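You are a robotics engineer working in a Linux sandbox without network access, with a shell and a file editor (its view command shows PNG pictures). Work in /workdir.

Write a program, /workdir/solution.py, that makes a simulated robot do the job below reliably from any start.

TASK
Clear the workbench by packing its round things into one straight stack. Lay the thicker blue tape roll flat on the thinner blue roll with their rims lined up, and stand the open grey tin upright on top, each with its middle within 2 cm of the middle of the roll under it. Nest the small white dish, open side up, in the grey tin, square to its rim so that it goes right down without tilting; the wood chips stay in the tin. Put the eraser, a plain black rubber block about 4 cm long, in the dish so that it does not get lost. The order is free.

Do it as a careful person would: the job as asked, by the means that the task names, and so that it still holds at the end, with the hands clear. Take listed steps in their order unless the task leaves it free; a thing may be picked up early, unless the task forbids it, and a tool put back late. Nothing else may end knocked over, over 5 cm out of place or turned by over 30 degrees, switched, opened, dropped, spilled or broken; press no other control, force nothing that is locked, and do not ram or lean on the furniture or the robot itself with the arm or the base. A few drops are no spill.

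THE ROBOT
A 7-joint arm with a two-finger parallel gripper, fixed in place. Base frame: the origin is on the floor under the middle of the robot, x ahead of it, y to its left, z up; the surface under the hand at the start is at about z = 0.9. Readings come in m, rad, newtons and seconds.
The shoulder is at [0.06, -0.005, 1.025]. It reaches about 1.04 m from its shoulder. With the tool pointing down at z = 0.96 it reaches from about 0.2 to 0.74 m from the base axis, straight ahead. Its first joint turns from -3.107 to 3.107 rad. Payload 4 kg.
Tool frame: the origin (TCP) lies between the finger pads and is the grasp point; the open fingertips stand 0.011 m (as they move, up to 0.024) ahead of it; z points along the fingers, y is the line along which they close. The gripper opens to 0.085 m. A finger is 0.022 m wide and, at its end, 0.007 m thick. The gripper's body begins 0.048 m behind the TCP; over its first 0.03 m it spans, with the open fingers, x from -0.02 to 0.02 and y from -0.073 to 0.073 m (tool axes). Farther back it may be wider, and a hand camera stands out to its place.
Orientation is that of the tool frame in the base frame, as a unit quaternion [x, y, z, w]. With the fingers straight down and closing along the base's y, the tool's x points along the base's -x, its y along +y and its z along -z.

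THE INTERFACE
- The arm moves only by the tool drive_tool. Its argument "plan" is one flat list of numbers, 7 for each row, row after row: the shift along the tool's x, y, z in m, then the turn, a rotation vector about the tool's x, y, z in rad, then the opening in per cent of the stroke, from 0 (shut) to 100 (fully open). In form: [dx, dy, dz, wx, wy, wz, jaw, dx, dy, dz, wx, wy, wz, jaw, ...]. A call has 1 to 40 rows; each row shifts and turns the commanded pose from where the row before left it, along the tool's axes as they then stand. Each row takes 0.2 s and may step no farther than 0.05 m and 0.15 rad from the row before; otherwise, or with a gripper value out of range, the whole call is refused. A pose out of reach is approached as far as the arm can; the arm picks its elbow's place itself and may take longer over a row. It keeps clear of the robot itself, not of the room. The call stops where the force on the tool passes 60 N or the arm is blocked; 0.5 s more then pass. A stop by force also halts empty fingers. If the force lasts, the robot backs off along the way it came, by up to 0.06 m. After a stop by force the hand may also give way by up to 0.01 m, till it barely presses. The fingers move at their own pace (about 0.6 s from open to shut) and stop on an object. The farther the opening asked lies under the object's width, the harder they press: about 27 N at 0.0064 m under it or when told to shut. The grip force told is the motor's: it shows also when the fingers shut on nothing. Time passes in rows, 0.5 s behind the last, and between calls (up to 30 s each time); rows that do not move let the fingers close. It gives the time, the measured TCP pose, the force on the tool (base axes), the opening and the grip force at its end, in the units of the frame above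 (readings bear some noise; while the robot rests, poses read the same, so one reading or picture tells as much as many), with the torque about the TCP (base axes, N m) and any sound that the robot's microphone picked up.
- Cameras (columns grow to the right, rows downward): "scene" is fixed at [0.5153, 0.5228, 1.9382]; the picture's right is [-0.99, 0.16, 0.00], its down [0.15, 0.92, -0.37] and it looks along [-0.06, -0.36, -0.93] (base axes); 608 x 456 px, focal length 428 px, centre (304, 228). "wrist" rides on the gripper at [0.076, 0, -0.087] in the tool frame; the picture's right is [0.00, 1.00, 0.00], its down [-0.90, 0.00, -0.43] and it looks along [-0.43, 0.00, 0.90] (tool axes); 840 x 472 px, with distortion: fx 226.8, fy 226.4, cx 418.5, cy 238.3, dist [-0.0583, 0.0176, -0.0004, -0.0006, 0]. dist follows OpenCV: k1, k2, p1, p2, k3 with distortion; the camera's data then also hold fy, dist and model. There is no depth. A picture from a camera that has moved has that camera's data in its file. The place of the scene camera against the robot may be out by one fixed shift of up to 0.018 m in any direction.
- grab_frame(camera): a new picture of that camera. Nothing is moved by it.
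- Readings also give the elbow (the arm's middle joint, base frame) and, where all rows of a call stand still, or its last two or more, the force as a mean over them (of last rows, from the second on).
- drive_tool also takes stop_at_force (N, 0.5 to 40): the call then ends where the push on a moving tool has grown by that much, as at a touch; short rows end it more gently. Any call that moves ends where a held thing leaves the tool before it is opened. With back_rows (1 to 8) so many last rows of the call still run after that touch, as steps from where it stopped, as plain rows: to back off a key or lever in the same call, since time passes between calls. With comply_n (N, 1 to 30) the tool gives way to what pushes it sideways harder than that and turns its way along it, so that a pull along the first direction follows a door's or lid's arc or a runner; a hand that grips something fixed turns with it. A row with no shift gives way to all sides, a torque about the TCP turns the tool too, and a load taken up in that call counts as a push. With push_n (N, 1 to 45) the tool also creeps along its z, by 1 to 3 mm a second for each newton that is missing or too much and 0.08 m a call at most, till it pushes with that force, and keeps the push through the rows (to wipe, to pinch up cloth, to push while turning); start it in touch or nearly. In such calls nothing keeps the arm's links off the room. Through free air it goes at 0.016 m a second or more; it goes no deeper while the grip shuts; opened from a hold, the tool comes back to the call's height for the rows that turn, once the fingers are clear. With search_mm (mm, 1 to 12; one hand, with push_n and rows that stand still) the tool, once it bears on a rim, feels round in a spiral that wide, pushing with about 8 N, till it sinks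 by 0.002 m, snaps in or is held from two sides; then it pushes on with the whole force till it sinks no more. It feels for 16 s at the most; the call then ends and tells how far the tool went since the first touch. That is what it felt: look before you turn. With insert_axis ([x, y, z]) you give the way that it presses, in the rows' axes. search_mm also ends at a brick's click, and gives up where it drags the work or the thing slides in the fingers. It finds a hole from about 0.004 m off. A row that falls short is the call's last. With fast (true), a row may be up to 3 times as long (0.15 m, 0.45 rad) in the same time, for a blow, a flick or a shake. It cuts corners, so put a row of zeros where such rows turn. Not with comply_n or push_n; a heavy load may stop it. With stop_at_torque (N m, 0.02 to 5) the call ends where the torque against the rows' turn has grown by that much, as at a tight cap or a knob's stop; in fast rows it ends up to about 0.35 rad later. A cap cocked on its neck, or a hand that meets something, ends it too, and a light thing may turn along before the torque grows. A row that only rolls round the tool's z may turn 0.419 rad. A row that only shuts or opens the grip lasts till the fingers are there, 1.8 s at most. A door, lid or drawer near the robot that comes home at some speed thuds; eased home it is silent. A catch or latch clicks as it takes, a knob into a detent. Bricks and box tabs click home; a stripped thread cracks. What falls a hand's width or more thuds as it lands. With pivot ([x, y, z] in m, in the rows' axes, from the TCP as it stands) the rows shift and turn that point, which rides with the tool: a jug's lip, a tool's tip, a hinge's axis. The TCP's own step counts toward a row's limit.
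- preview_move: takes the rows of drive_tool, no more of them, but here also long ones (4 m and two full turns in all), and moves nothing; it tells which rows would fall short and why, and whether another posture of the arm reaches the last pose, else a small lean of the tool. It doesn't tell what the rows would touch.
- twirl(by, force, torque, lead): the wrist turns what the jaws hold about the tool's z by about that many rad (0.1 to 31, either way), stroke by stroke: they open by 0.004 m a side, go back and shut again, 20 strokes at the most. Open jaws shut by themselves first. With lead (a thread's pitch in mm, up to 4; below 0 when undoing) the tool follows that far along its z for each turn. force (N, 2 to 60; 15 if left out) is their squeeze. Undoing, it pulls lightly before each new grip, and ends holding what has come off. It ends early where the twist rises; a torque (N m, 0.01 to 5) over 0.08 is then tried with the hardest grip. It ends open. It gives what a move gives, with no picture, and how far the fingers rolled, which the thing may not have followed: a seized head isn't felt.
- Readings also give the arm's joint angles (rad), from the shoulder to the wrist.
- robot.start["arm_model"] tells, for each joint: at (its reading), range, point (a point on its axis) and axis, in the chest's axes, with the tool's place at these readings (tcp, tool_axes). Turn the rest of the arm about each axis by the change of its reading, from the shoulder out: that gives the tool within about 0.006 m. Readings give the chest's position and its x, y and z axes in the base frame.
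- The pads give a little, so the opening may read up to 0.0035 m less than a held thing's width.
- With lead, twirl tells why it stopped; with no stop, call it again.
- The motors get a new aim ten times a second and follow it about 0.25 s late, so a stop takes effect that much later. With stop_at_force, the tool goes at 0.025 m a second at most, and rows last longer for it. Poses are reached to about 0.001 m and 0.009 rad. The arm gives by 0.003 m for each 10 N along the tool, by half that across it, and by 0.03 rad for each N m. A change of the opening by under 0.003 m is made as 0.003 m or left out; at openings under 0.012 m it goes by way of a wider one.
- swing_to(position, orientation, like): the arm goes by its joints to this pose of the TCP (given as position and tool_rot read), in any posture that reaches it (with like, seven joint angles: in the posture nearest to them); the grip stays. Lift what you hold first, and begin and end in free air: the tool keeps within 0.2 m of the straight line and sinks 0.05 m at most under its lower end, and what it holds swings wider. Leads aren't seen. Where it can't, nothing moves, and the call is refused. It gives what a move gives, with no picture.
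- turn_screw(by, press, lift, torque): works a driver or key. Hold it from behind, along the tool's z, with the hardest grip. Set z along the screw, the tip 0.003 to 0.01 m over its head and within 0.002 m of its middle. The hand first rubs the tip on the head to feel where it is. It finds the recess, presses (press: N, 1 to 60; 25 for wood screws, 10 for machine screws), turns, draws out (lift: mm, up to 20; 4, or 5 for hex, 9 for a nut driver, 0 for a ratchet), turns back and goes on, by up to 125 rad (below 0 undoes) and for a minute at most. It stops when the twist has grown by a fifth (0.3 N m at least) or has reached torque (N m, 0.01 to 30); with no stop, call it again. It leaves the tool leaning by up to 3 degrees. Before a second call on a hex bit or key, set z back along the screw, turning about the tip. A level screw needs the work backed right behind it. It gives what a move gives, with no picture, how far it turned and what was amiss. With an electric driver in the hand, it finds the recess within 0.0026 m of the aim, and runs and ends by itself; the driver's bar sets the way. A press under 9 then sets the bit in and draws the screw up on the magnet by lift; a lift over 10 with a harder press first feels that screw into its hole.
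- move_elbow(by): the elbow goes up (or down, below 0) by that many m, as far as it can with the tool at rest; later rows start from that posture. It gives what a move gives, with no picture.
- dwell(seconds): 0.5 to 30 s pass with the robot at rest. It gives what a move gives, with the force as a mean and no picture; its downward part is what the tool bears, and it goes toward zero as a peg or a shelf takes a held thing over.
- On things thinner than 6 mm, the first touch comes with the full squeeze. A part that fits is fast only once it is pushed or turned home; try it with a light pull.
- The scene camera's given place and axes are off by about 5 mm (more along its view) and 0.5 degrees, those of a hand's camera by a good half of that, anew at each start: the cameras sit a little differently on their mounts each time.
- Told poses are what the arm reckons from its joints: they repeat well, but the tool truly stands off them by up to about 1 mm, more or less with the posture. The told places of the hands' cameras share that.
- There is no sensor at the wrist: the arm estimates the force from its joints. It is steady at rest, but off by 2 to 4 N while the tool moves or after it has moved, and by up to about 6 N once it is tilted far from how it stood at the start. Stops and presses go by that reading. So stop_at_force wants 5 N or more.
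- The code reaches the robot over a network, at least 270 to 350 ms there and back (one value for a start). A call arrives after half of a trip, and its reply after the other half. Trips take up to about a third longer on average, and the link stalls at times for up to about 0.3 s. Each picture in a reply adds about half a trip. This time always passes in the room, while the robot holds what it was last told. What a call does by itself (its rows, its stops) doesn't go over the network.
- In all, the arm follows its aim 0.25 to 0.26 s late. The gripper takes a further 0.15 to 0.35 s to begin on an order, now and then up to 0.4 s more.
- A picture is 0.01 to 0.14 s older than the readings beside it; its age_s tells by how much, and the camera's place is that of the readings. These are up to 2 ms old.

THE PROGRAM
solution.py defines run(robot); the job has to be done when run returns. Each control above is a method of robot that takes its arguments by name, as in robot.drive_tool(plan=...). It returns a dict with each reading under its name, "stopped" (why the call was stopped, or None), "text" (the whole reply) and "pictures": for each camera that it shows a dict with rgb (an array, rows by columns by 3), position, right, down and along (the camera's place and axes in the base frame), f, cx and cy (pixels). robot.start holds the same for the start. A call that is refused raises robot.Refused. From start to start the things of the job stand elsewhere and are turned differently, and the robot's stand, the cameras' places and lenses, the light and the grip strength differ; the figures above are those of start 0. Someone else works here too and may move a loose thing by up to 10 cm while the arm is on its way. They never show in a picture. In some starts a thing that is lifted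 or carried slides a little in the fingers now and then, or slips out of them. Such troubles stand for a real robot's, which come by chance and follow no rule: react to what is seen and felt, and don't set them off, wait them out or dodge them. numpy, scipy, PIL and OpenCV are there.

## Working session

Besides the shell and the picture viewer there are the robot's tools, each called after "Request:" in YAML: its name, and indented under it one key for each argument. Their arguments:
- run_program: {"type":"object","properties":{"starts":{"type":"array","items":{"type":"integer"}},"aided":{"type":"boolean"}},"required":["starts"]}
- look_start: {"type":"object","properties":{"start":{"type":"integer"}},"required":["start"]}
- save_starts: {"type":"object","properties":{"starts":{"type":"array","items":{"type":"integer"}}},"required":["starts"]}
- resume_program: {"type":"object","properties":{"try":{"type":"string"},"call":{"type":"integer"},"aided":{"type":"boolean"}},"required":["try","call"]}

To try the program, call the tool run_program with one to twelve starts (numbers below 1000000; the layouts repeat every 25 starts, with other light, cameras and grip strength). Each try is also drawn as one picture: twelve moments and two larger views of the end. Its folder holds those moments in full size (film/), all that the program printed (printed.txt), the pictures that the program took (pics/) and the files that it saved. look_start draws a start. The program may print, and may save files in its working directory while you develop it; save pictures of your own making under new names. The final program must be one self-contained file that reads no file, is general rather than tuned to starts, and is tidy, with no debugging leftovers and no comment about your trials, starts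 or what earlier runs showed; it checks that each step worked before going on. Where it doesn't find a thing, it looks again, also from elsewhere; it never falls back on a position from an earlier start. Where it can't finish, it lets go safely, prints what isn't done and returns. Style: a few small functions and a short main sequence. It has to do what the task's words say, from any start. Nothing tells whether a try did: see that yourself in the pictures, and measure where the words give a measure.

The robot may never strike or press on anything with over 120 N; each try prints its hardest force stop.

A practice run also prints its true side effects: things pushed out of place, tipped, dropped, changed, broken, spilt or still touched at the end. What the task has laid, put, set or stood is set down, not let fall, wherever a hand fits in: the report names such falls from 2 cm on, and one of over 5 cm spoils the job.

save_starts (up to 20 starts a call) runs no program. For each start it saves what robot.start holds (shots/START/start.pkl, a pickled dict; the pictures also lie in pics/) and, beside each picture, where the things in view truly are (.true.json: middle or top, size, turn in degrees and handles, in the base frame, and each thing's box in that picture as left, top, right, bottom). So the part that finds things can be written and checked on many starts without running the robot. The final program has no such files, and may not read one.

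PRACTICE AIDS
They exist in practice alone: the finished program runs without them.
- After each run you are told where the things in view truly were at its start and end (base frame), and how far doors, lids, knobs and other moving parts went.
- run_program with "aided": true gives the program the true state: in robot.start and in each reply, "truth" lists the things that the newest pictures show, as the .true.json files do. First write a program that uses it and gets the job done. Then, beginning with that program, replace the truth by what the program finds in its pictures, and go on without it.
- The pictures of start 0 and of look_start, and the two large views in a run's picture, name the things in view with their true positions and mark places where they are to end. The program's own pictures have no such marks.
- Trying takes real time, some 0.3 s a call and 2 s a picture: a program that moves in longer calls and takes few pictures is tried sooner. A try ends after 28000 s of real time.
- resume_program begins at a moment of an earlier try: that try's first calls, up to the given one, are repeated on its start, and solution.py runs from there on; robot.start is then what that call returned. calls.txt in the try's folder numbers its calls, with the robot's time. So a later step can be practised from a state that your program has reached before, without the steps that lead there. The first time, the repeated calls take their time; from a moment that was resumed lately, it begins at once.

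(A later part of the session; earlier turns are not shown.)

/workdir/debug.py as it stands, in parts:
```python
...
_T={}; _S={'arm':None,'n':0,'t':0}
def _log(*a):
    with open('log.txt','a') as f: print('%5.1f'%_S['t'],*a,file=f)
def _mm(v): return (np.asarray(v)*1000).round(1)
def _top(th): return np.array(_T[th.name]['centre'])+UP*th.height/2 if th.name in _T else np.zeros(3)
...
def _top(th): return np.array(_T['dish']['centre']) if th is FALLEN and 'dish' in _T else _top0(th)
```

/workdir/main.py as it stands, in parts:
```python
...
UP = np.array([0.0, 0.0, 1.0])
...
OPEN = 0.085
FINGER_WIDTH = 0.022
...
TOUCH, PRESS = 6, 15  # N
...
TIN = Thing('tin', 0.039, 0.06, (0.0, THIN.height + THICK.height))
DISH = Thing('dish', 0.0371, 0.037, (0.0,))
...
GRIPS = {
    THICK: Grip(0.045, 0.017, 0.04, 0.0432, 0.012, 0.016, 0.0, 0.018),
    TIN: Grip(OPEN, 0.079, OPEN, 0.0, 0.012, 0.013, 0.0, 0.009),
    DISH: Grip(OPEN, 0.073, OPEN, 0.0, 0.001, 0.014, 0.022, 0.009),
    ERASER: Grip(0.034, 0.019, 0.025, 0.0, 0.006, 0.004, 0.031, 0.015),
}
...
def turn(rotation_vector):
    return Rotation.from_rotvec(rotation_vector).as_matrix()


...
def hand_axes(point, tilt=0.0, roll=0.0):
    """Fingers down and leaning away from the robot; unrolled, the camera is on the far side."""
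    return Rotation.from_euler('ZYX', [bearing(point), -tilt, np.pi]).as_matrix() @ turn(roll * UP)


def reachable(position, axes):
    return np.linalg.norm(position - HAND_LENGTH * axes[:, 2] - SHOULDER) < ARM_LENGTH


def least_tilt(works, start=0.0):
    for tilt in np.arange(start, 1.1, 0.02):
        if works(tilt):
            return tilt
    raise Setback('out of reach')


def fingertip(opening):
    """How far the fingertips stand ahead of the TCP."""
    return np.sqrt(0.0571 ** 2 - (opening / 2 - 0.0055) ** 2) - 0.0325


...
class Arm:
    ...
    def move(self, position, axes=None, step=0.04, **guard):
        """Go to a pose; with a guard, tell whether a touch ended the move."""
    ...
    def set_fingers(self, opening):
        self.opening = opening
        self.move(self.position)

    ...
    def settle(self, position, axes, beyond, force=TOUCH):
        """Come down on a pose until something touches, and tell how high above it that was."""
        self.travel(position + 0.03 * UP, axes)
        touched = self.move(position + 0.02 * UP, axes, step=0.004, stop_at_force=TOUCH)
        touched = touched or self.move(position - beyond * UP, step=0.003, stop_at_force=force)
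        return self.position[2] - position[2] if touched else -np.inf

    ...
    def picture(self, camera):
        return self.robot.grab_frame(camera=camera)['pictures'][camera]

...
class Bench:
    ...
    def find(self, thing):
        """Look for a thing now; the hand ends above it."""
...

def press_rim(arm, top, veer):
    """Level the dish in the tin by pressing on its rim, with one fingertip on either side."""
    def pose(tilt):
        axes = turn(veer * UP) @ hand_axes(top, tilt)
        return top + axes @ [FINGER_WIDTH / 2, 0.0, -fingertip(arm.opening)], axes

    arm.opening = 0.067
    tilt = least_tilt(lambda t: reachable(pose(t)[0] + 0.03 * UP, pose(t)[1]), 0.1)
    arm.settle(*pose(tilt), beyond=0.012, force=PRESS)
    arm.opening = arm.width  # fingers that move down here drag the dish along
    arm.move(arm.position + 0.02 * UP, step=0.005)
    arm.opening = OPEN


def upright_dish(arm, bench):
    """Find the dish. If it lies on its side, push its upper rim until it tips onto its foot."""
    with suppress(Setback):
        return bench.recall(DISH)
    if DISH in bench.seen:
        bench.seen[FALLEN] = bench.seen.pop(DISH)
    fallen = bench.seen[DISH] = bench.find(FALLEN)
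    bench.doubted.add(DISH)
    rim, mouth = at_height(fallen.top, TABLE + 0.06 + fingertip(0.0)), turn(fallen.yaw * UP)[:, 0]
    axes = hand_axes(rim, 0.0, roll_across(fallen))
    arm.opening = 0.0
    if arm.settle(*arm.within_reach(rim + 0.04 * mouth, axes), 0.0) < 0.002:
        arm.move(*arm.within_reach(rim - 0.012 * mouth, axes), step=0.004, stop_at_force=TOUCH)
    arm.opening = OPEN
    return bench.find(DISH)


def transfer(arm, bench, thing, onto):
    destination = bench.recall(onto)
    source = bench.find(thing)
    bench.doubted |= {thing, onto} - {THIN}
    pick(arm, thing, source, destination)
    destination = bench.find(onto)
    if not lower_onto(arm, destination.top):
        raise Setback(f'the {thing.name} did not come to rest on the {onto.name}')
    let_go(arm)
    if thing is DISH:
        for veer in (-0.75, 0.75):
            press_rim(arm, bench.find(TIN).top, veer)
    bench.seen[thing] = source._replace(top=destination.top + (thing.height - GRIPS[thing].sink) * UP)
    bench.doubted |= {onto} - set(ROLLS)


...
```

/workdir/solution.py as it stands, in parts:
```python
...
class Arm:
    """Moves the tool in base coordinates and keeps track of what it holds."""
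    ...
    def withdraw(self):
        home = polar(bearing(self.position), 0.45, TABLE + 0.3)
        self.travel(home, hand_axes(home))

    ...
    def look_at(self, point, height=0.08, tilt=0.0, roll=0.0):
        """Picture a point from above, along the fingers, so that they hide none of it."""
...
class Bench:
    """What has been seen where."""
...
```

```bash
cd /workdir && cut -c1-170 runs/004_start0/printed.txt | tail -28; echo ======; cut -c1-170 runs/005_start0/printed.txt | grep -i -B1 "dish" | tail -30; echo ======; cut -c1-150 runs/006_start0/printed.txt;  for s in 1 2 4 5 8 14 15; do grep -i -E "dish|tin" runs/006_start$s/printed.txt | tail -2 | cut -c1-120; done; for d in 016 017 018 019; do echo == $d; cut -c1-170 runs/${d}_*/printed.txt | head -8; done
```

```text
open 0.040 t 18.7 at [0.6207 0.0397 0.944 ] err mm [-0.1 -0.1 -0.1] rot [ 0.    -0.002  0.   ] F [-1.2, 0.1, 0.7] w 0.04 g 0.0 None ['mean force']
     white oil dish [0.62, 0.04, 0.919] tilt 0 yaw 39.0 [0.9, 0.937]
open 0.044 t 20.7 at [0.6207 0.0398 0.9439] err mm [ 0.   0.1 -0.1] rot [0. 0. 0.] F [-1.4, 0.3, 0.8] w 0.0444 g 0.1 None ['mean force']
     white oil dish [0.62, 0.04, 0.919] tilt 1 yaw 39.0 [0.9, 0.938]
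open 0.048 t 22.7 at [0.6208 0.0397 0.9438] err mm [ 0.1 -0.1 -0.1] rot [0. 0. 0.] F [-1.1, 0.2, 0.8] w 0.0429 g 0.0 None ['mean force']
     white oil dish [0.62, 0.039, 0.918] tilt 0 yaw 39.0 [0.9, 0.937]
 t 24.6 at [0.62   0.0396 0.9639] err mm [-0.8 -0.1  0.1] rot [ 0.002  0.004 -0.005] F [0.9, 1.0, -2.2] w 0.0487 g 0.1 None []
     white oil dish [0.619, 0.039, 0.939] tilt 0 yaw 40.0 [0.92, 0.957]
 t 26.6 at [0.6206 0.04   1.0241] err mm [0.6 0.4 0.2] rot [-0.004 -0.002  0.003] F [-0.5, -1.7, -2.3] w 0.0487 g 0.2 None []
     white oil dish [0.619, 0.04, 0.999] tilt 0 yaw 39.0 [0.98, 1.017]
 t 29.4 at [ 0.6644 -0.0842  1.0236] err mm [ 0.4 -0.2 -0.5] rot [-0.002 -0.004 -0.005] F [-1.2, 1.2, 0.9] w 0.0487 g 0.1 None []
+ t 30.4 at [ 0.6644 -0.0832  1.0247] err mm [0.4 0.8 0.6] rot [ 0.002  0.006 -0.001] F [-1.7, -0.5, -0.9] w 0.0487 g 0.1 None []
     scrap tin [0.664, -0.084, 0.93] tilt 0 yaw -63.0 [0.9, 0.96]
     white oil dish [0.663, -0.084, 0.999] tilt 1 yaw 39.0 [0.98, 1.018]
 t 32.3 at [ 0.6635 -0.0839  0.9788] err mm [-0.5  0.1  0.1] rot [0.002 0.002 0.001] F [-1.0, 1.5, 0.7] w 0.0487 g 0.0 None []
     scrap tin [0.664, -0.084, 0.93] tilt 0 yaw -63.0 [0.9, 0.96]
     white oil dish [0.662, -0.085, 0.953] tilt 0 yaw 39.0 [0.934, 0.972]
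 t 34.4 at [ 0.6639 -0.0845  0.9671] err mm [-0.1 -0.5 13.4] rot [0.002 0.002 0.001] F [0.8, 0.4, 1.5] w 0.0487 g 0.1 stopped in row 4: the force on the tool changed by a
     scrap tin [0.663, -0.085, 0.93] tilt 0 yaw -63.0 [0.9, 0.96]
     white oil dish [0.663, -0.085, 0.942] tilt 0 yaw 39.0 [0.924, 0.961]
 t 36.5 at [ 0.6639 -0.0845  0.9672] err mm [0.  0.  0.1] rot [0. 0. 0.] F [0.9, 0.3, 1.2] w 0.0249 g 0.1 None ['mean force']
     scrap tin [0.663, -0.085, 0.93] tilt 0 yaw -63.0 [0.9, 0.96]
     white oil dish [0.663, -0.085, 0.942] tilt 0 yaw 39.0 [0.924, 0.961]
 t 38.1 at [ 0.6641 -0.0841  1.0477] err mm [0.2 0.4 0.5] rot [-0.     0.002 -0.002] F [1.1, -0.8, -0.5] w 0.0249 g 0.2 None []
     scrap tin [0.663, -0.085, 0.93] tilt 0 yaw -63.0 [0.9, 0.96]
     white oil dish [0.663, -0.085, 0.942] tilt 0 yaw 39.0 [0.924, 0.961]
     wood chip [0.663, -0.085, 0.908] tilt 0 yaw -59.0 [0.904, 0.913]
     wood chip [0.646, -0.093, 0.908] tilt 0 yaw -63.0 [0.904, 0.913]
======
--
     scrap tin [0.665, -0.085, 0.93] tilt 0 yaw -71.0 [0.9, 0.96]
     white oil dish [0.665, -0.085, 0.942] tilt 0 yaw 32.0 [0.923, 0.96]
--
     scrap tin [0.665, -0.085, 0.93] tilt 0 yaw -74.0 [0.9, 0.96]
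     white oil dish [0.665, -0.085, 0.942] tilt 0 yaw 29.0 [0.923, 0.96]
--
     scrap tin [0.665, -0.085, 0.93] tilt 0 yaw -77.0 [0.9, 0.96]
     white oil dish [0.665, -0.085, 0.942] tilt 0 yaw 26.0 [0.923, 0.96]
--
     scrap tin [0.664, -0.085, 0.93] tilt 0 yaw -81.0 [0.9, 0.96]
     white oil dish [0.664, -0.085, 0.941] tilt 0 yaw 22.0 [0.923, 0.96]
--
     scrap tin [0.665, -0.085, 0.93] tilt 0 yaw -84.0 [0.9, 0.96]
     white oil dish [0.665, -0.085, 0.941] tilt 0 yaw 19.0 [0.923, 0.96]
--
     scrap tin [0.663, -0.084, 0.93] tilt 0 yaw -87.0 [0.9, 0.96]
     white oil dish [0.663, -0.084, 0.941] tilt 0 yaw 16.0 [0.923, 0.96]
--
     scrap tin [0.665, -0.086, 0.93] tilt 0 yaw -91.0 [0.9, 0.96]
     white oil dish [0.665, -0.086, 0.941] tilt 0 yaw 12.0 [0.923, 0.96]
--
     scrap tin [0.664, -0.086, 0.93] tilt 0 yaw -91.0 [0.9, 0.96]
     white oil dish [0.664, -0.085, 0.941] tilt 0 yaw 12.0 [0.922, 0.96]
--
     scrap tin [0.661, -0.092, 0.93] tilt 0 yaw -91.0 [0.9, 0.96]
     white oil dish [0.661, -0.092, 0.941] tilt 0 yaw 12.0 [0.922, 0.96]
--
     scrap tin [0.661, -0.092, 0.93] tilt 0 yaw -91.0 [0.9, 0.96]
     white oil dish [0.661, -0.092, 0.941] tilt 0 yaw 12.0 [0.922, 0.96]
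======
     scrap tin [0.664, -0.084, 0.93] tilt 0 yaw -63.0 [0.9, 0.96]
     white oil dish [0.62, 0.04, 0.918] tilt 0 yaw 40.0 [0.9, 0.937]
 t 10.4 at [0.6212 0.0406 0.9795] err mm [ 1.2  0.6 -0.5] rot [-0.002  0.004 -0.001] F [0.2, -0.7, -1.0] w 0.0249 g 0.0 None []
 t 11.5 at [0.6194 0.0396 0.9438] err mm [-0.6 -0.4  0.1] rot [ 0.    -0.004  0.001] F [0.9, -0.9, 0.4] w 0.0249 g 0.1 None []
open t 13.4 at [0.6194 0.0397 0.9434] err mm [ 0.   0.1 -0.4] rot [0. 0. 0.] F [0.4, -0.6, 0.3] w 0.0592 g 0.1 None ['mean force']
 t 15.1 at [0.619  0.0399 1.018 ] err mm [-0.4  0.2 -0.4] rot [ 0.    -0.004  0.001] F [-1.2, 0.6, -0.6] w 0.0516 g 0.1 None []
     white oil dish [0.618, 0.04, 0.993] tilt 0 yaw 40.0 [0.974, 1.011]
 t 17.7 at [ 0.6648 -0.0836  1.0177] err mm [ 0.8  0.4 -0.3] rot [ 0.002  0.004 -0.001] F [-1.4, 0.4, 0.6] w 0.0516 g 0.0 None []
     scrap tin [0.664, -0.084, 0.93] tilt 0 yaw -63.0 [0.9, 0.96]
     white oil dish [0.663, -0.084, 0.992] tilt 1 yaw 40.0 [0.973, 1.011]
 t 20.0 at [ 0.6663 -0.0836  0.9741] err mm [0.5 0.  0.4] rot [-0.     0.004 -0.001] F [-1.8, -1.6, 0.8] w 0.0516 g 0.1 None []
     scrap tin [0.664, -0.084, 0.93] tilt 0 yaw -63.0 [0.9, 0.96]
     white oil dish [0.665, -0.084, 0.949] tilt 1 yaw 40.0 [0.93, 0.968]
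 t 22.0 at [ 0.6661 -0.0838  0.9743] err mm [-0.2 -0.2  0.2] rot [ 0.002 -0.004  0.   ] F [-0.8, 0.7, 1.9] w 0.0252 g 0.1 None ['mean force']
 t 23.2 at [ 0.6663 -0.0838  1.0545] err mm [0.2 0.  0.2] rot [-0.002  0.002 -0.   ] F [-0.9, -0.5, 0.1] w 0.0252 g 0.0 None []
     scrap tin [0.664, -0.084, 0.93] tilt 0 yaw -63.0 [0.9, 0.96]
     white oil dish [0.665, -0.084, 0.942] tilt 2 yaw 40.0 [0.922, 0.962]
RESULT rel yaw 103.0 [0.922, 0.962] 2
     scrap tin [0.574, -0.048, 0.93] tilt 0 yaw 3.0 [0.9, 0.96]
     white oil dish [0.617, 0.119, 0.918] tilt 0 yaw 31.0 [0.9, 0.937]
     scrap tin [0.574, -0.102, 0.93] tilt 0 yaw 104.0 [0.9, 0.96]
     white oil dish [0.575, -0.102, 0.942] tilt 3 yaw 27.0 [0.922, 0.963]
     scrap tin [0.696, -0.1, 0.93] tilt 0 yaw -147.0 [0.9, 0.96]
     white oil dish [0.562, 0.049, 0.93] tilt 73 yaw 86.0 [0.878, 0.982]
     scrap tin [0.672, -0.025, 0.93] tilt 0 yaw -172.0 [0.9, 0.96]
     white oil dish [0.637, 0.171, 0.918] tilt 0 yaw -33.0 [0.9, 0.937]
     scrap tin [0.653, -0.102, 0.93] tilt 0 yaw 108.0 [0.9, 0.96]
     white oil dish [0.653, -0.102, 0.945] tilt 1 yaw -82.0 [0.926, 0.965]
     scrap tin [0.657, -0.111, 0.93] tilt 0 yaw -121.0 [0.9, 0.96]
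     white oil dish [0.657, -0.11, 0.942] tilt 1 yaw -172.0 [0.922, 0.961]
     scrap tin [0.517, 0.015, 0.93] tilt 0 yaw -173.0 [0.9, 0.96]
     white oil dish [0.517, 0.016, 0.945] tilt 1 yaw -141.0 [0.926, 0.964]
== 016
dish [0.621, -0.111, 0.946] t9 | tin [0.62, -0.115, 0.93] t0 tilt 0.004472958309489229
roll 0.0 F 10: touched True at 6.3 mm Fz 1.6 dish [0.62, -0.112, 0.946] t7 | tin [0.62, -0.115, 0.93] t0
roll 1.5 F 10: touched True at 5.8 mm Fz 4.0 dish [0.622, -0.113, 0.946] t6 | tin [0.622, -0.116, 0.93] t0
roll 0.0 F 15: touched True at 3.4 mm Fz 2.6 dish [0.622, -0.115, 0.946] t3 | tin [0.623, -0.115, 0.93] t0
roll 1.5 F 15: touched True at 0.4 mm Fz 1.2 dish [0.623, -0.115, 0.945] t1 | tin [0.624, -0.115, 0.93] t0
Traceback (most recent call last):
== 017
dish [0.79, -0.045, 0.941] t6 | tin [0.79, -0.047, 0.93] t0 tilt 0.3213647091169769
roll 0.0 F 10: touched True at 5.3 mm Fz 1.5 dish [0.791, -0.049, 0.941] t3 | tin [0.791, -0.051, 0.93] t0
roll 1.5 F 10: touched False at -8.7 mm Fz 2.5 dish [0.807, -0.048, 0.941] t3 | tin [0.808, -0.049, 0.93] t0
roll 0.0 F 15: touched True at 3.9 mm Fz 1.3 dish [0.811, -0.048, 0.941] t3 | tin [0.811, -0.049, 0.93] t0
roll 1.5 F 15: touched False at -12.0 mm Fz 1.4 dish [0.811, -0.048, 0.941] t3 | tin [0.811, -0.049, 0.93] t0
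roll 0.0 F 25: touched False at -2.5 mm Fz 0.5 dish [0.827, -0.048, 0.941] t3 | tin [0.827, -0.049, 0.93] t0
roll 1.5 F 25: touched False at -12.0 mm Fz -1.2 dish [0.827, -0.048, 0.941] t3 | tin [0.827, -0.049, 0.93] t0
== 018
dish [0.621, -0.111, 0.946] t9 | tin [0.62, -0.115, 0.93] t0
-0.75 tilt 0.10 dish [0.619, -0.113, 0.946] t6 | tin [0.62, -0.115, 0.93] t0
0.75 tilt 0.10 dish [0.618, -0.117, 0.946] t3 | tin [0.617, -0.117, 0.93] t0
-0.75 tilt 0.10 dish [0.617, -0.118, 0.945] t1 | tin [0.617, -0.118, 0.93] t0
0.75 tilt 0.09 dish [0.612, -0.12, 0.945] t2 | tin [0.611, -0.12, 0.93] t0
== 019
dish [0.79, -0.045, 0.941] t6 | tin [0.79, -0.047, 0.93] t0
-0.75 tilt 0.37 dish [0.79, -0.046, 0.941] t5 | tin [0.79, -0.047, 0.93] t0
0.75 tilt 0.37 dish [0.79, -0.046, 0.941] t3 | tin [0.79, -0.047, 0.93] t0
-0.75 tilt 0.36 dish [0.79, -0.046, 0.94] t3 | tin [0.79, -0.047, 0.93] t0
0.75 tilt 0.37 dish [0.79, -0.046, 0.94] t3 | tin [0.79, -0.047, 0.93] t0
```

```bash
cd /workdir && sed -n 84,106p main.py && python3 - <<'E'
s=open('main.py').read()
old_press=s[s.index('def press_rim'):s.index('def upright_dish')]
new_press='''def rim_pose(top, opening, veer):
    """The pose with the lowest edge of each fingertip on a level line through this point."""
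    def pose(tilt):
        axes = turn(veer * UP) @ hand_axes(top, tilt)
        return top + axes @ [FINGER_WIDTH / 2, 0.0, -fingertip(opening)], axes

    return pose(least_tilt(lambda t: reachable(pose(t)[0] + 0.03 * UP, pose(t)[1]), 0.1))


def press_rim(arm, top, veer):
    """Level the dish in the tin by pressing on its rim, with one fingertip on either side."""
    arm.opening = 0.067
    arm.settle(*rim_pose(top, arm.opening, veer), beyond=0.012, force=PRESS)
    arm.opening = arm.width  # fingers that move down here drag the dish along
    arm.move(arm.position + 0.02 * UP, step=0.005)
    arm.opening = OPEN


def ease_round(arm, top):
    """Pinch just over the tin's rim. If the dish stands out there, turn it a little, and tell so."""
    width, twist = GRIPS[DISH].width, turn(0.22 * UP)
    position, axes = rim_pose(top + 0.002 * UP, width, 0.0)
    if arm.settle(position, axes, 0.0) > 0.002:
        return False
    arm.set_fingers(width - 0.006)
    proud = abs(arm.width - width) < 0.003
    if proud:
        arm.move(position + 0.003 * UP)
        arm.move(top + twist @ (arm.position - top), twist @ axes)
    arm.set_fingers(OPEN)
    arm.move(arm.position + 0.02 * UP, step=0.005)
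    return proud


def seat_dish(arm, bench):
    """Press the dish into the tin. It is a close fit and may bind, unless it is turned to suit."""
    for turns_left in (2, 1, 0):
        for veer in (-0.75, 0.75):
            press_rim(arm, bench.find(TIN).top, veer)
        if not (turns_left and ease_round(arm, bench.find(TIN).top)):
            return


'''
s=s.replace(old_press,new_press)
s=s.replace('''        for veer in (-0.75, 0.75):
            press_rim(arm, bench.find(TIN).top, veer)
    bench.seen[thing]''','''        seat_dish(arm, bench)
    bench.seen[thing]''')
open('main5.py','w').write(s)
d=open('debug.py').read()+'''
def _rel(): return 'dz %.0f rel %.1f t%s'%(1000*(_T['dish']['centre'][2]-_T['tin']['centre'][2]),(_T['dish']['yaw']-_T['tin']['yaw']+12.86)%25.714-12.86,_T['dish']['tilt'])
_er=ease_round
def ease_round(a,top):
    b=_rel(); c=np.array(_T['tin']['centre']); sf=a.set_fingers; ws=[]
    def f(o): sf(o); ws.append((round(a.width*1000,1),round(float((a.position+a.axes@[-0.011,0,fingertip(0.073)])[2]-0.96)*1000,1)))
    a.set_fingers=f
    r=_er(a,top); del a.set_fingers; a.picture('wrist'); a.picture('scene')
    _log('EASE',b,'tool %.2f'%np.arccos(-a.axes[2,2]),'err',_mm(top-c)[:2],ws[:1],r,'->',_rel(),'tin moved',_mm(_T['tin']['centre']-c)); return r
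'''
open('debug5.py','w').write(d)
E
cat main5.py debug5.py > solution.py && python3 -c "import solution"
```

```text
    return Rotation.from_matrix(first.T @ second).as_rotvec()


def hand_axes(point, tilt=0.0, roll=0.0):
    """Fingers down and leaning away from the robot; unrolled, the camera is on the far side."""
    return Rotation.from_euler('ZYX', [bearing(point), -tilt, np.pi]).as_matrix() @ turn(roll * UP)


def reachable(position, axes):
    return np.linalg.norm(position - HAND_LENGTH * axes[:, 2] - SHOULDER) < ARM_LENGTH


def least_tilt(works, start=0.0):
    for tilt in np.arange(start, 1.1, 0.02):
        if works(tilt):
            return tilt
    raise Setback('out of reach')


def fingertip(opening):
    """How far the fingertips stand ahead of the TCP."""
    return np.sqrt(0.0571 ** 2 - (opening / 2 - 0.0055) ** 2) - 0.0325
```

Request:
run_program:
  starts: [694,746,798,512,642,590]
  aided: true

```text
start 694: the program ran to its end; ended at 264 s after 140 calls; force stops 0; side effects: none; picture: runs/042_start694/film.png
truly, at the start (base frame, m): blue masking tape roll middle [0.48, 0.37, 0.971], turned -45.0 degrees; masking tape middle [0.682, 0.298, 0.912], turned -45.0 degrees; scrap tin middle [0.747, -0.009, 0.93], turned 165.0 degrees; white oil dish middle [0.528, 0.032, 0.918], turned 82.0 degrees; black eraser middle [0.303, 0.592, 0.914], turned -39.0 degrees; fret spacing card middle [0.425, 0.211, 0.902], turned -107.0 degrees; mahogany offcut middle [0.228, 0.282, 0.933], turned -90.0 degrees; blue pencil middle [0.381, 0.32, 0.906], turned -117.0 degrees
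truly, at the end (base frame, m): blue masking tape roll middle [0.683, 0.299, 0.949], turned -58.0 degrees; masking tape middle [0.682, 0.298, 0.912], turned -45.0 degrees; scrap tin middle [0.684, 0.293, 1.003], turned -169.0 degrees; white oil dish middle [0.684, 0.292, 1.014], turned 114.0 degrees; black eraser middle [0.684, 0.29, 1.006], turned -144.0 degrees; fret spacing card middle [0.425, 0.211, 0.902], turned -107.0 degrees; outer handscrew handle middle [0.553, 0.333, 0.926], turned to -0.0 degrees (shut 0.0, open 360.0); blue pencil middle [0.381, 0.32, 0.906], turned -117.0 degrees; wooden handscrew clamp middle [0.438, 0.387, 0.925], turned -108.0 degrees; handscrew jaw middle [0.49, 0.386, 0.925], turned to -0.0 degrees (shut -12.0, open 38.0); inner handscrew handle middle [0.38, 0.39, 0.927], turned to -0.0 degrees (shut 0.0, open 360.0); mahogany offcut middle [0.228, 0.282, 0.933], turned -90.0 degrees; spiral notepad middle [0.336, 0.429, 0.905], turned -111.0 degrees
truly, parts that move: outer handscrew handle turns from 0 (shut) to 360 (open) degrees: -0 at the start, -0 to -0 on the way, -0 at the end; handscrew jaw turns from -12 (shut) to 38 (open) degrees: -0 at the start, -0 to -0 on the way, -0 at the end; inner handscrew handle turns from 0 (shut) to 360 (open) degrees: -0 at the start, -0 to -0 on the way, -0 at the end
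Done.

start 746: the program ran to its end; ended at 242 s after 131 calls; force stops 0; side effects: none; picture: runs/042_start746/film.png
truly, at the start (base frame, m): blue masking tape roll middle [0.516, 0.405, 0.971], turned -45.0 degrees; masking tape middle [0.784, 0.308, 0.912], turned -15.0 degrees; scrap tin middle [0.751, -0.107, 0.93], turned -134.0 degrees; white oil dish middle [0.68, 0.16, 0.918], turned -23.0 degrees; black eraser middle [0.338, 0.627, 0.914], turned -39.0 degrees; mahogany offcut middle [0.263, 0.317, 0.933], turned -90.0 degrees; loose ebony fretboard middle [0.303, 0.518, 0.912], turned -132.0 degrees; guitar neck middle [0.076, 0.552, 0.976], turned 63.0 degrees; green bench mat middle [0.282, 0.519, 0.901], turned -45.0 degrees; inner handscrew handle middle [0.416, 0.425, 0.927], turned to -0.0 degrees (shut 0.0, open 360.0); spiral notepad middle [0.371, 0.464, 0.905], turned -111.0 degrees; blue pencil middle [0.416, 0.356, 0.906], turned -117.0 degrees; small glue bottle middle [0.281, 0.555, 0.911], turned -133.0 degrees; wooden handscrew clamp middle [0.473, 0.422, 0.925], turned -108.0 degrees; fret spacing card middle [0.46, 0.246, 0.902], turned -107.0 degrees; try square middle [0.373, 0.597, 0.911], turned -28.0 degrees
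truly, at the end (base frame, m): blue masking tape roll middle [0.786, 0.309, 0.949], turned -60.0 degrees; masking tape middle [0.784, 0.308, 0.912], turned -15.0 degrees; scrap tin middle [0.79, 0.305, 1.003], turned -103.0 degrees; white oil dish middle [0.789, 0.305, 1.018], turned -17.0 degrees; black eraser middle [0.79, 0.307, 1.01], turned -159.0 degrees; fret spacing card middle [0.46, 0.246, 0.902], turned -107.0 degrees; blue pencil middle [0.416, 0.356, 0.906], turned -117.0 degrees; outer handscrew handle middle [0.588, 0.369, 0.926], turned to -0.0 degrees (shut 0.0, open 360.0); wooden handscrew clamp middle [0.473, 0.422, 0.925], turned -108.0 degrees; mahogany offcut middle [0.263, 0.317, 0.933], turned -90.0 degrees; handscrew jaw middle [0.525, 0.421, 0.925], turned to -0.0 degrees (shut -12.0, open 38.0); inner handscrew handle middle [0.416, 0.425, 0.927], turned to 0.0 degrees (shut 0.0, open 360.0); spiral notepad middle [0.371, 0.464, 0.905], turned -111.0 degrees
truly, parts that move: inner handscrew handle turns from 0 (shut) to 360 (open) degrees: -0 at the start, -0 to -0 on the way, 0 at the end; outer handscrew handle turns from 0 (shut) to 360 (open) degrees: -0 at the start, -0 to -0 on the way, -0 at the end; handscrew jaw turns from -12 (shut) to 38 (open) degrees: -0 at the start, -0 to -0 on the way, -0 at the end
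Done.

start 798: the program ran to its end; ended at 249 s after 131 calls; force stops 0; side effects: none; picture: runs/042_start798/film.png
truly, at the start (base frame, m): blue masking tape roll middle [0.48, 0.37, 0.971], turned -45.0 degrees; masking tape middle [0.714, 0.116, 0.912], turned 54.0 degrees; scrap tin middle [0.688, -0.159, 0.93], turned 52.0 degrees; white oil dish middle [0.496, 0.031, 0.918], turned -114.0 degrees; black eraser middle [0.303, 0.592, 0.914], turned -39.0 degrees; fret spacing card middle [0.425, 0.211, 0.902], turned -107.0 degrees; wood chip middle [0.674, -0.148, 0.908], turned 60.0 degrees; wood chip middle [0.688, -0.159, 0.908], turned 56.0 degrees; wood chip middle [0.702, -0.17, 0.908], turned 52.0 degrees; mahogany offcut middle [0.228, 0.282, 0.933], turned -90.0 degrees; blue bar clamp pad middle [0.521, -0.11, 0.747], slid to -0.0 (shut 0.0, open 0.025); blue bar clamp middle [0.46, -0.049, 0.734], turned -45.0 degrees
truly, at the end (base frame, m): blue masking tape roll middle [0.716, 0.117, 0.949], turned -71.0 degrees; masking tape middle [0.714, 0.116, 0.912], turned 54.0 degrees; scrap tin middle [0.718, 0.109, 1.003], turned 76.0 degrees; white oil dish middle [0.718, 0.109, 1.019], turned -115.0 degrees; black eraser middle [0.718, 0.106, 1.01], turned -177.0 degrees; fret spacing card middle [0.425, 0.211, 0.902], turned -107.0 degrees; outer handscrew handle middle [0.553, 0.333, 0.926], turned to -0.0 degrees (shut 0.0, open 360.0); blue pencil middle [0.381, 0.32, 0.906], turned -117.0 degrees; handscrew jaw middle [0.49, 0.386, 0.925], turned to -0.0 degrees (shut -12.0, open 38.0); wooden handscrew clamp middle [0.438, 0.387, 0.925], turned -108.0 degrees; mahogany offcut middle [0.228, 0.282,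 0.933], turned -90.0 degrees; inner handscrew handle middle [0.38, 0.39, 0.927], turned to 0.0 degrees (shut 0.0, open 360.0)
truly, parts that move: blue bar clamp pad slides from 0 (shut) to 25 (open) mm: -0 at the start, -0 to -0 on the way, -0 at the end; outer handscrew handle turns from 0 (shut) to 360 (open) degrees: -0 at the start, -0 to -0 on the way, -0 at the end; handscrew jaw turns from -12 (shut) to 38 (open) degrees: -0 at the start, -0 to -0 on the way, -0 at the end; inner handscrew handle turns from 0 (shut) to 360 (open) degrees: -0 at the start, -0 to -0 on the way, 0 at the end; blue bar clamp jaw slides from 0 (shut) to 420 (open) mm: 0 at the start, 0 to 0 on the way, 0 at the end; blue bar clamp handle turns from 0 (shut) to 360 (open) degrees: -0 at the start, -0 to -0 on the way, -0 at the end; grey bar clamp handle turns from 0 (shut) to 360 (open) degrees: 0 at the start, 0 to 0 on the way, 0 at the end; grey bar clamp jaw slides from 0 (shut) to 420 (open) mm: 0 at the start, 0 to 0 on the way, 0 at the end
Done.

start 512: the program ran to its end; ended at 316 s after 160 calls; force stops 0; side effects: none; picture: runs/042_start512/film.png
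truly, at the start (base frame, m): blue masking tape roll middle [0.48, 0.441, 0.971], turned -45.0 degrees; masking tape middle [0.822, 0.263, 0.912], turned -4.0 degrees; scrap tin middle [0.736, -0.029, 0.93], turned -153.0 degrees; white oil dish middle [0.704, 0.169, 0.918], turned -84.0 degrees; black eraser middle [0.303, 0.663, 0.914], turned -39.0 degrees; fret spacing card middle [0.425, 0.281, 0.902], turned -107.0 degrees; blue bar clamp pad middle [0.521, -0.039, 0.747], slid to -0.0 (shut 0.0, open 0.025); wood chip middle [0.728, -0.013, 0.908], turned -153.0 degrees; wood chip middle [0.736, -0.029, 0.908], turned -149.0 degrees; wood chip middle [0.744, -0.045, 0.908], turned -145.0 degrees
truly, at the end (base frame, m): blue masking tape roll middle [0.818, 0.257, 0.949], turned -60.0 degrees; masking tape middle [0.82, 0.26, 0.912], turned -5.0 degrees; scrap tin middle [0.822, 0.252, 1.003], turned -132.0 degrees; white oil dish middle [0.821, 0.253, 1.013], turned -80.0 degrees; black eraser middle [0.822, 0.252, 1.005], turned -161.0 degrees; fret spacing card middle [0.425, 0.281, 0.902], turned -107.0 degrees; outer handscrew handle middle [0.553, 0.404, 0.926], turned to -0.0 degrees (shut 0.0, open 360.0); blue pencil middle [0.381, 0.391, 0.906], turned -117.0 degrees; wooden handscrew clamp middle [0.438, 0.458, 0.925], turned -108.0 degrees; handscrew jaw middle [0.49, 0.456, 0.925], turned to -0.0 degrees (shut -12.0, open 38.0); mahogany offcut middle [0.228, 0.352, 0.933], turned -90.0 degrees; inner handscrew handle middle [0.38, 0.461, 0.927], turned to 0.0 degrees (shut 0.0, open 360.0)
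truly, parts that move: blue bar clamp pad slides from 0 (shut) to 25 (open) mm: -0 at the start, -0 to -0 on the way, -0 at the end; outer handscrew handle turns from 0 (shut) to 360 (open) degrees: -0 at the start, -0 to -0 on the way, -0 at the end; handscrew jaw turns from -12 (shut) to 38 (open) degrees: -0 at the start, -0 to -0 on the way, -0 at the end; inner handscrew handle turns from 0 (shut) to 360 (open) degrees: -0 at the start, -0 to -0 on the way, 0 at the end
Setback: the thick roll did not come to rest on the thin roll
Setback: stopped in row 3: the held thing left the tool; the commanded pose is now the measured one
Done.

start 642: the program ran to its end; ended at 245 s after 133 calls; force stops 0; side effects: none; picture: runs/042_start642/film.png
truly, at the start (base frame, m): blue masking tape roll middle [0.48, 0.441, 0.971], turned -45.0 degrees; masking tape middle [0.79, 0.283, 0.912], turned 149.0 degrees; scrap tin middle [0.79, -0.046, 0.93], turned 123.0 degrees; white oil dish middle [0.657, 0.212, 0.918], turned -52.0 degrees; black eraser middle [0.303, 0.663, 0.914], turned -39.0 degrees; mahogany offcut middle [0.228, 0.352, 0.933], turned -90.0 degrees; blue pencil middle [0.381, 0.391, 0.906], turned -117.0 degrees; inner handscrew handle middle [0.38, 0.461, 0.927], turned to -0.0 degrees (shut 0.0, open 360.0); fret spacing card middle [0.425, 0.281, 0.902], turned -107.0 degrees; spiral notepad middle [0.336, 0.499, 0.905], turned -111.0 degrees; wooden handscrew clamp middle [0.438, 0.458, 0.925], turned -108.0 degrees; loose ebony fretboard middle [0.268, 0.554, 0.912], turned -132.0 degrees; green bench mat middle [0.247, 0.554, 0.901], turned -45.0 degrees; handscrew jaw middle [0.49, 0.456, 0.925], turned to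 -0.0 degrees (shut -12.0, open 38.0); small glue bottle middle [0.246, 0.591, 0.911], turned -133.0 degrees; guitar neck middle [0.04, 0.587, 0.976], turned 63.0 degrees
truly, at the end (base frame, m): blue masking tape roll middle [0.793, 0.285, 0.949], turned -65.0 degrees; masking tape middle [0.79, 0.283, 0.912], turned 149.0 degrees; scrap tin middle [0.795, 0.28, 1.003], turned 149.0 degrees; white oil dish middle [0.795, 0.28, 1.015], turned -57.0 degrees; black eraser middle [0.794, 0.28, 1.006], turned -165.0 degrees; fret spacing card middle [0.425, 0.281, 0.902], turned -107.0 degrees; outer handscrew handle middle [0.553, 0.404, 0.926], turned to -0.0 degrees (shut 0.0, open 360.0); blue pencil middle [0.381, 0.391, 0.906], turned -117.0 degrees; wooden handscrew clamp middle [0.438, 0.458, 0.925], turned -108.0 degrees; handscrew jaw middle [0.49, 0.456, 0.925], turned to -0.0 degrees (shut -12.0, open 38.0); mahogany offcut middle [0.228, 0.352, 0.933], turned -90.0 degrees; inner handscrew handle middle [0.38, 0.461, 0.927], turned to 0.0 degrees (shut 0.0, open 360.0)
truly, parts that move: inner handscrew handle turns from 0 (shut) to 360 (open) degrees: -0 at the start, -0 to -0 on the way, 0 at the end; handscrew jaw turns from -12 (shut) to 38 (open) degrees: -0 at the start, -0 to -0 on the way, -0 at the end; outer handscrew handle turns from 0 (shut) to 360 (open) degrees: -0 at the start, -0 to -0 on the way, -0 at the end
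Done.

start 590: the program ran to its end; ended at 271 s after 148 calls; force stops 0; side effects: none; picture: runs/042_start590/film.png
truly, at the start (base frame, m): blue masking tape roll middle [0.445, 0.405, 0.971], turned -45.0 degrees; masking tape middle [0.682, 0.098, 0.912], turned 50.0 degrees; scrap tin middle [0.517, 0.015, 0.93], turned -174.0 degrees; white oil dish middle [0.458, 0.124, 0.918], turned -143.0 degrees; black eraser middle [0.268, 0.627, 0.914], turned -39.0 degrees; inner handscrew handle middle [0.345, 0.425, 0.927], turned to -0.0 degrees (shut 0.0, open 360.0); blue pencil middle [0.346, 0.356, 0.906], turned -117.0 degrees; wooden handscrew clamp middle [0.402, 0.422, 0.925], turned -108.0 degrees; mahogany offcut middle [0.193, 0.317, 0.933], turned -90.0 degrees; fret spacing card middle [0.389, 0.246, 0.902], turned -107.0 degrees; handscrew jaw middle [0.455, 0.421, 0.925], turned to -0.0 degrees (shut -12.0, open 38.0); outer handscrew handle middle [0.518, 0.369, 0.926], turned to -0.0 degrees (shut 0.0, open 360.0); spiral notepad middle [0.301, 0.464, 0.905], turned -111.0 degrees; loose ebony fretboard middle [0.233, 0.518, 0.912], turned -132.0 degrees; green bench mat middle [0.212, 0.519, 0.901], turned -45.0 degrees; small glue bottle middle [0.211, 0.555, 0.911], turned -133.0 degrees
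truly, at the end (base frame, m): blue masking tape roll middle [0.681, 0.099, 0.949], turned -77.0 degrees; masking tape middle [0.682, 0.098, 0.912], turned 50.0 degrees; scrap tin middle [0.685, 0.094, 1.003], turned -171.0 degrees; white oil dish middle [0.685, 0.094, 1.015], turned -145.0 degrees; black eraser middle [0.684, 0.093, 1.006], turned -166.0 degrees; fret spacing card middle [0.389, 0.246, 0.902], turned -107.0 degrees; outer handscrew handle middle [0.518, 0.369, 0.926], turned to 0.0 degrees (shut 0.0, open 360.0); blue pencil middle [0.346, 0.356, 0.906], turned -117.0 degrees
truly, parts that move: inner handscrew handle turns from 0 (shut) to 360 (open) degrees: -0 at the start, -0 to -0 on the way, -0 at the end; handscrew jaw turns from -12 (shut) to 38 (open) degrees: -0 at the start, -0 to -0 on the way, -0 at the end; outer handscrew handle turns from 0 (shut) to 360 (open) degrees: -0 at the start, -0 to -0 on the way, 0 at the end
Setback: the tin slipped out of the fingers
Done.
```

```bash
cd /workdir && for d in runs/042*; do echo "== $d"; grep -E "EASE|SAY" $d/log.txt | cut -c1-190; done; echo; grep -B12 EASE runs/042_start746/log.txt | cut -c1-150; echo; grep -B9 EASE runs/042_start798/log.txt | cut -c1-150
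```

```text
== runs/042_start512
 69.1 SAY Setback: the thick roll did not come to rest on the thin roll
272.9 SAY Setback: stopped in row 3: the held thing left the tool; the commanded pose is now the measured one
315.7 SAY Done.
== runs/042_start590
209.3 EASE dz 12 rel -0.7 t0 tool 0.10 err [-0.8 -0.4] [(67.6, 2.0)] False -> dz 12 rel -0.7 t0 tin moved [0. 0. 0.]
227.4 SAY Setback: the tin slipped out of the fingers
271.1 SAY Done.
== runs/042_start642
207.4 EASE dz 12 rel -0.3 t1 tool 0.30 err [ 0.8 -0.1] [(67.2, 2.0)] False -> dz 12 rel -0.3 t1 tin moved [0. 0. 0.]
245.0 SAY Done.
== runs/042_start694
223.2 EASE dz 11 rel 0.1 t4 tool 0.16 err [ 0.5 -0.9] [(67.3, 2.0)] False -> dz 11 rel 0.1 t3 tin moved [0. 1. 0.]
263.3 SAY Done.
== runs/042_start746
204.2 EASE dz 15 rel 9.9 t2 tool 0.18 err [0.2 1.5] [(67.5, 2.0)] False -> dz 15 rel 8.9 t2 tin moved [-1. -3.  0.]
241.9 SAY Done.
== runs/042_start798
211.5 EASE dz 15 rel -11.0 t1 tool 0.09 err [ 0.2 -1.6] [(67.5, 2.1)] False -> dz 15 rel -11.0 t2 tin moved [0. 1. 0.]
248.3 SAY Done.

188.6   mv 98   [ 0.7518 -0.1057  1.0008] F [-0.4, 0.7, 2.0] w 0.0636 j [-0.1  1.   0.6  0.6 -0.7  1.6  1. ]  
189.8   mv 99   [ 0.752  -0.1055  1.0366] F [0.8, -0.1, 0.3] w 0.085 j [-0.1  0.9  0.6  0.5 -0.7  1.6  1. ]  
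191.8   mv 100   [ 0.6713 -0.0969  1.041 ] F [-0.2, -1.3, 1.3] w 0.085 j [ 0.1  0.9  0.8  0.7 -0.6  1.7  0.2]  
191.8    fit tin moved [-1.3 -1.9 -4.1] err [ 0.3  1.3 -4.1] share 1.00
191.8 FOUND tin [ 0.7482 -0.1105  0.96  ] err [ 0.2  1.5 -0. ] chips 0.00 dark 0.20 calls 3
194.1   mv 102   [ 0.7566 -0.1111  1.041 ] F [-1.1, -0.2, 0.4] w 0.085 j [ 0.   0.9  0.8  0.5 -0.6  1.6  0.2]  
197.1   mv 103 G [ 0.7559 -0.111   1.0001] F [-0.9, -0.2, 1.2] w 0.085 j [ 0.   1.   0.7  0.6 -0.6  1.5  0.2]  
199.3   mv 104 G [ 0.7562 -0.1116  0.98  ] F [1.2, 0.2, -0.3] w 0.085 j [ 0.   1.   0.7  0.7 -0.6  1.5  0.2]  
199.3 SETTLE -inf -
201.0   mv 105   [ 0.7562 -0.1113  0.9809] F [0.6, 0.1, 2.6] w 0.0675 j [ 0.   1.   0.7  0.6 -0.6  1.5  0.2]  
202.4   mv 106   [ 0.7562 -0.1119  0.9799] F [0.5, -1.8, 0.9] w 0.085 j [ 0.   1.   0.7  0.7 -0.6  1.5  0.2]  
204.2   mv 107   [ 0.7564 -0.112   0.9996] F [-1.4, 0.2, 0.0] w 0.085 j [ 0.   1.   0.7  0.6 -0.6  1.5  0.2]  
204.2 EASE dz 15 rel 9.9 t2 tool 0.18 err [0.2 1.5] [(67.5, 2.0)] False -> dz 15 rel 8.9 t2 tin moved [-1. -3.  0.]

199.0    fit tin moved [-0.5 -1.8 -4.4] err [ 0.2 -1.5 -4.4] share 1.00
199.0 FOUND tin [ 0.6872 -0.1596  0.96  ] err [ 0.2 -1.6 -0. ] chips 0.00 dark 0.20 calls 3
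201.2   mv 102   [ 0.6964 -0.1613  1.0372] F [-0.2, -0.3, -1.1] w 0.0851 j [-0.1  0.9  0.5  0.6 -0.4  1.7  0.1]  
204.3   mv 103 G [ 0.6958 -0.1604  0.9951] F [1.8, -2.0, 2.3] w 0.0851 j [-0.1  0.9  0.5  0.7 -0.4  1.5  0.2]  
206.5   mv 104 G [ 0.6965 -0.1619  0.9792] F [-0.5, -1.4, 1.4] w 0.0851 j [-0.1  0.9  0.5  0.8 -0.4  1.5  0.2]  
206.5 SETTLE -inf -
208.0   mv 105   [ 0.6965 -0.1622  0.9804] F [0.9, -1.0, 3.0] w 0.0675 j [-0.1  0.9  0.5  0.8 -0.4  1.5  0.2]  
209.5   mv 106   [ 0.6962 -0.1622  0.9793] F [0.2, -0.9, 0.6] w 0.0851 j [-0.1  0.9  0.5  0.8 -0.4  1.5  0.2]  
211.5   mv 107   [ 0.696  -0.1623  0.9988] F [-0.1, -0.4, -1.4] w 0.0851 j [-0.1  0.9  0.5  0.7 -0.4  1.5  0.2]  
211.5 EASE dz 15 rel -11.0 t1 tool 0.09 err [ 0.2 -1.6] [(67.5, 2.1)] False -> dz 15 rel -11.0 t2 tin moved [0. 1. 0.]
```

```bash
cd /workdir && sed -i 's/position, axes = rim_pose(top + 0.002 \* UP, width, 0.0)/position, axes = rim_pose(top + OVER[0] * UP, width, 0.0)/' main5.py && cat > exp5.py <<'E'

OVER=[0]
def _run(robot):
    arm = Arm(robot); bench=Bench(arm)
    arm.picture('scene'); arm.picture('wrist')
    for o in (0.001,0.0,-0.001,-0.002):
        OVER[0]=o
        top=_top(TIN)+[0.0005,-0.001,0]
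        _log('EASE at',o)
        if ease_round(arm,top):
            for veer in (-0.75,0.75):
                press_rim(arm,_top(TIN)+[0.0005,-0.001,0],veer); arm.look_at(top)
            _log('EASE pressed',_rel())
    arm.withdraw()
E
cat main5.py debug5.py exp5.py > solution.py; for s in 746 798 590 642; do echo $s; grep -B7 "EASE" runs/042_start$s/log.txt | head -2 | cut -c1-60; done
```

```text
746
194.1   mv 102   [ 0.7566 -0.1111  1.041 ] F [-1.1, -0.2, 0.
197.1   mv 103 G [ 0.7559 -0.111   1.0001] F [-0.9, -0.2, 1.
798
201.2   mv 102   [ 0.6964 -0.1613  1.0372] F [-0.2, -0.3, -1
204.3   mv 103 G [ 0.6958 -0.1604  0.9951] F [1.8, -2.0, 2.3
590
199.1   mv 104   [0.527  0.015  1.0394] F [-1.7, -0.6, 0.9] 
202.1   mv 105 G [0.5256 0.0148 0.9971] F [0.9, -0.9, 2.8] w
642
197.6   mv 104   [ 0.8013 -0.0531  1.0401] F [-0.1, 0.2, -0.
200.5   mv 105 G [ 0.8012 -0.052   1.0009] F [0.6, 0.5, 0.5]
```

Request:
resume_program:
  try: "042_start798"
  call: 101
  aided: true

```text
start 798: the program crashed; ended at 239 s after 25 calls; force stops 0; side effects: oil dish is still touched; picture: runs/043_start798/film.png
truly, at the start (base frame, m): blue masking tape roll middle [0.48, 0.37, 0.971], turned -45.0 degrees; masking tape middle [0.714, 0.116, 0.912], turned 54.0 degrees; scrap tin middle [0.688, -0.159, 0.93], turned 52.0 degrees; white oil dish middle [0.496, 0.031, 0.918], turned -114.0 degrees; black eraser middle [0.303, 0.592, 0.914], turned -39.0 degrees; fret spacing card middle [0.425, 0.211, 0.902], turned -107.0 degrees; wood chip middle [0.674, -0.148, 0.908], turned 60.0 degrees; wood chip middle [0.688, -0.159, 0.908], turned 56.0 degrees; wood chip middle [0.702, -0.17, 0.908], turned 52.0 degrees; mahogany offcut middle [0.228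, 0.282, 0.933], turned -90.0 degrees; blue bar clamp pad middle [0.521, -0.11, 0.747], slid to -0.0 (shut 0.0, open 0.025); blue bar clamp middle [0.46, -0.049, 0.734], turned -45.0 degrees
truly, at the end (base frame, m): blue masking tape roll middle [0.716, 0.117, 0.949], turned -71.0 degrees; masking tape middle [0.714, 0.116, 0.912], turned 54.0 degrees; scrap tin middle [0.69, -0.151, 0.93], turned 53.0 degrees; white oil dish middle [0.69, -0.153, 0.946], turned -138.0 degrees; black eraser middle [0.689, -0.155, 0.937], turned 159.0 degrees; wood chip middle [0.705, -0.163, 0.908], turned 53.0 degrees; blue bar clamp jaw middle [0.548, -0.137, 0.734], slid to 0.0 (shut 0.0, open 0.42); grey bar clamp handle middle [0.596, -0.198, 0.608], turned to 0.0 degrees (shut 0.0, open 360.0); grey bar clamp jaw middle [0.555, -0.159, 0.594], slid to 0.0 (shut 0.0, open 0.42); blue bar clamp middle [0.46, -0.049, 0.734], turned -45.0 degrees
truly, parts that move: blue bar clamp pad slides from 0 (shut) to 25 (open) mm: -0 at the start, -0 to -0 on the way, -0 at the end; outer handscrew handle turns from 0 (shut) to 360 (open) degrees: -0 at the start, -0 to -0 on the way, -0 at the end; handscrew jaw turns from -12 (shut) to 38 (open) degrees: -0 at the start, -0 to -0 on the way, -0 at the end; inner handscrew handle turns from 0 (shut) to 360 (open) degrees: -0 at the start, -0 to -0 on the way, 0 at the end; blue bar clamp jaw slides from 0 (shut) to 420 (open) mm: 0 at the start, 0 to 0 on the way, 0 at the end; blue bar clamp handle turns from 0 (shut) to 360 (open) degrees: -0 at the start, -0 to -0 on the way, -0 at the end; grey bar clamp handle turns from 0 (shut) to 360 (open) degrees: 0 at the start, 0 to 0 on the way, 0 at the end; grey bar clamp jaw slides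 from 0 (shut) to 420 (open) mm: 0 at the start, 0 to 0 on the way, 0 at the end
Traceback (most recent call last):
  File "solution.py", line 775, in run
    try: _run(_Robot(robot))
         ~~~~^^^^^^^^^^^^^^^
  File "solution.py", line 801, in _run
    if ease_round(arm,top):
       ~~~~~~~~~~^^^^^^^^^
  File "solution.py", line 790, in ease_round
    r=_er(a,top); del a.set_fingers; a.picture('wrist'); a.picture('scene')
  File "solution.py", line 609, in ease_round
    arm.set_fingers(width - 0.006)
    ~~~~~~~~~~~~~~~^^^^^^^^^^^^^^^
  File "solution.py", line 788, in f
    def f(o): sf(o); ws.append((round(a.width*1000,1),round(float((a.position+a.axes@[-0.011,0,fingertip(0.073)])[2]-0.96)*1000,1)))
              ~~^^^
  File "solution.py", line 394, in set_fingers
    self.move(self.position)
    ~~~~~~~~~^^^^^^^^^^^^^^^
  File "solution.py", line 385, in move
    raise Setback(stopped)
<run_path>.Setback: stopped in row 1: the held thing left the tool; the commanded pose is now the measured one
```

Request:
resume_program:
  try: "042_start746"
  call: 101
  aided: true

```text
start 746: the program ran to its end; ended at 352 s after 89 calls; force stops 0; side effects: none; picture: runs/044_start746/film.png
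truly, at the start (base frame, m): blue masking tape roll middle [0.516, 0.405, 0.971], turned -45.0 degrees; masking tape middle [0.784, 0.308, 0.912], turned -15.0 degrees; scrap tin middle [0.751, -0.107, 0.93], turned -134.0 degrees; white oil dish middle [0.68, 0.16, 0.918], turned -23.0 degrees; black eraser middle [0.338, 0.627, 0.914], turned -39.0 degrees; mahogany offcut middle [0.263, 0.317, 0.933], turned -90.0 degrees; loose ebony fretboard middle [0.303, 0.518, 0.912], turned -132.0 degrees; guitar neck middle [0.076, 0.552, 0.976], turned 63.0 degrees; green bench mat middle [0.282, 0.519, 0.901], turned -45.0 degrees; inner handscrew handle middle [0.416, 0.425, 0.927], turned to -0.0 degrees (shut 0.0, open 360.0); spiral notepad middle [0.371, 0.464, 0.905], turned -111.0 degrees; blue pencil middle [0.416, 0.356, 0.906], turned -117.0 degrees; small glue bottle middle [0.281, 0.555, 0.911], turned -133.0 degrees; wooden handscrew clamp middle [0.473, 0.422, 0.925], turned -108.0 degrees; fret spacing card middle [0.46, 0.246, 0.902], turned -107.0 degrees; try square middle [0.373, 0.597, 0.911], turned -28.0 degrees
truly, at the end (base frame, m): blue masking tape roll middle [0.786, 0.309, 0.949], turned -60.0 degrees; masking tape middle [0.784, 0.308, 0.912], turned -15.0 degrees; scrap tin middle [0.739, -0.127, 0.93], turned -121.0 degrees; white oil dish middle [0.739, -0.127, 0.942], turned -18.0 degrees; black eraser middle [0.741, -0.127, 0.933], turned -161.0 degrees; fret spacing card middle [0.46, 0.246, 0.902], turned -107.0 degrees
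truly, parts that move: inner handscrew handle turns from 0 (shut) to 360 (open) degrees: -0 at the start, -0 to -0 on the way, 0 at the end; outer handscrew handle turns from 0 (shut) to 360 (open) degrees: -0 at the start, -0 to -0 on the way, -0 at the end; handscrew jaw turns from -12 (shut) to 38 (open) degrees: -0 at the start, -0 to -0 on the way, -0 at the end; blue bar clamp pad slides from 0 (shut) to 25 (open) mm: -0 at the start, -0 to -0 on the way, -0 at the end; blue bar clamp handle turns from 0 (shut) to 360 (open) degrees: -0 at the start, -0 to -0 on the way, -0 at the end; blue bar clamp jaw slides from 0 (shut) to 420 (open) mm: 0 at the start, 0 to 0 on the way, 0 at the end; grey bar clamp handle turns from 0 (shut) to 360 (open) degrees: 0 at the start, 0 to 0 on the way, 0 at the end; grey bar clamp jaw slides from 0 (shut) to 420 (open) mm: 0 at the start, 0 to 0 on the way, 0 at the end
```

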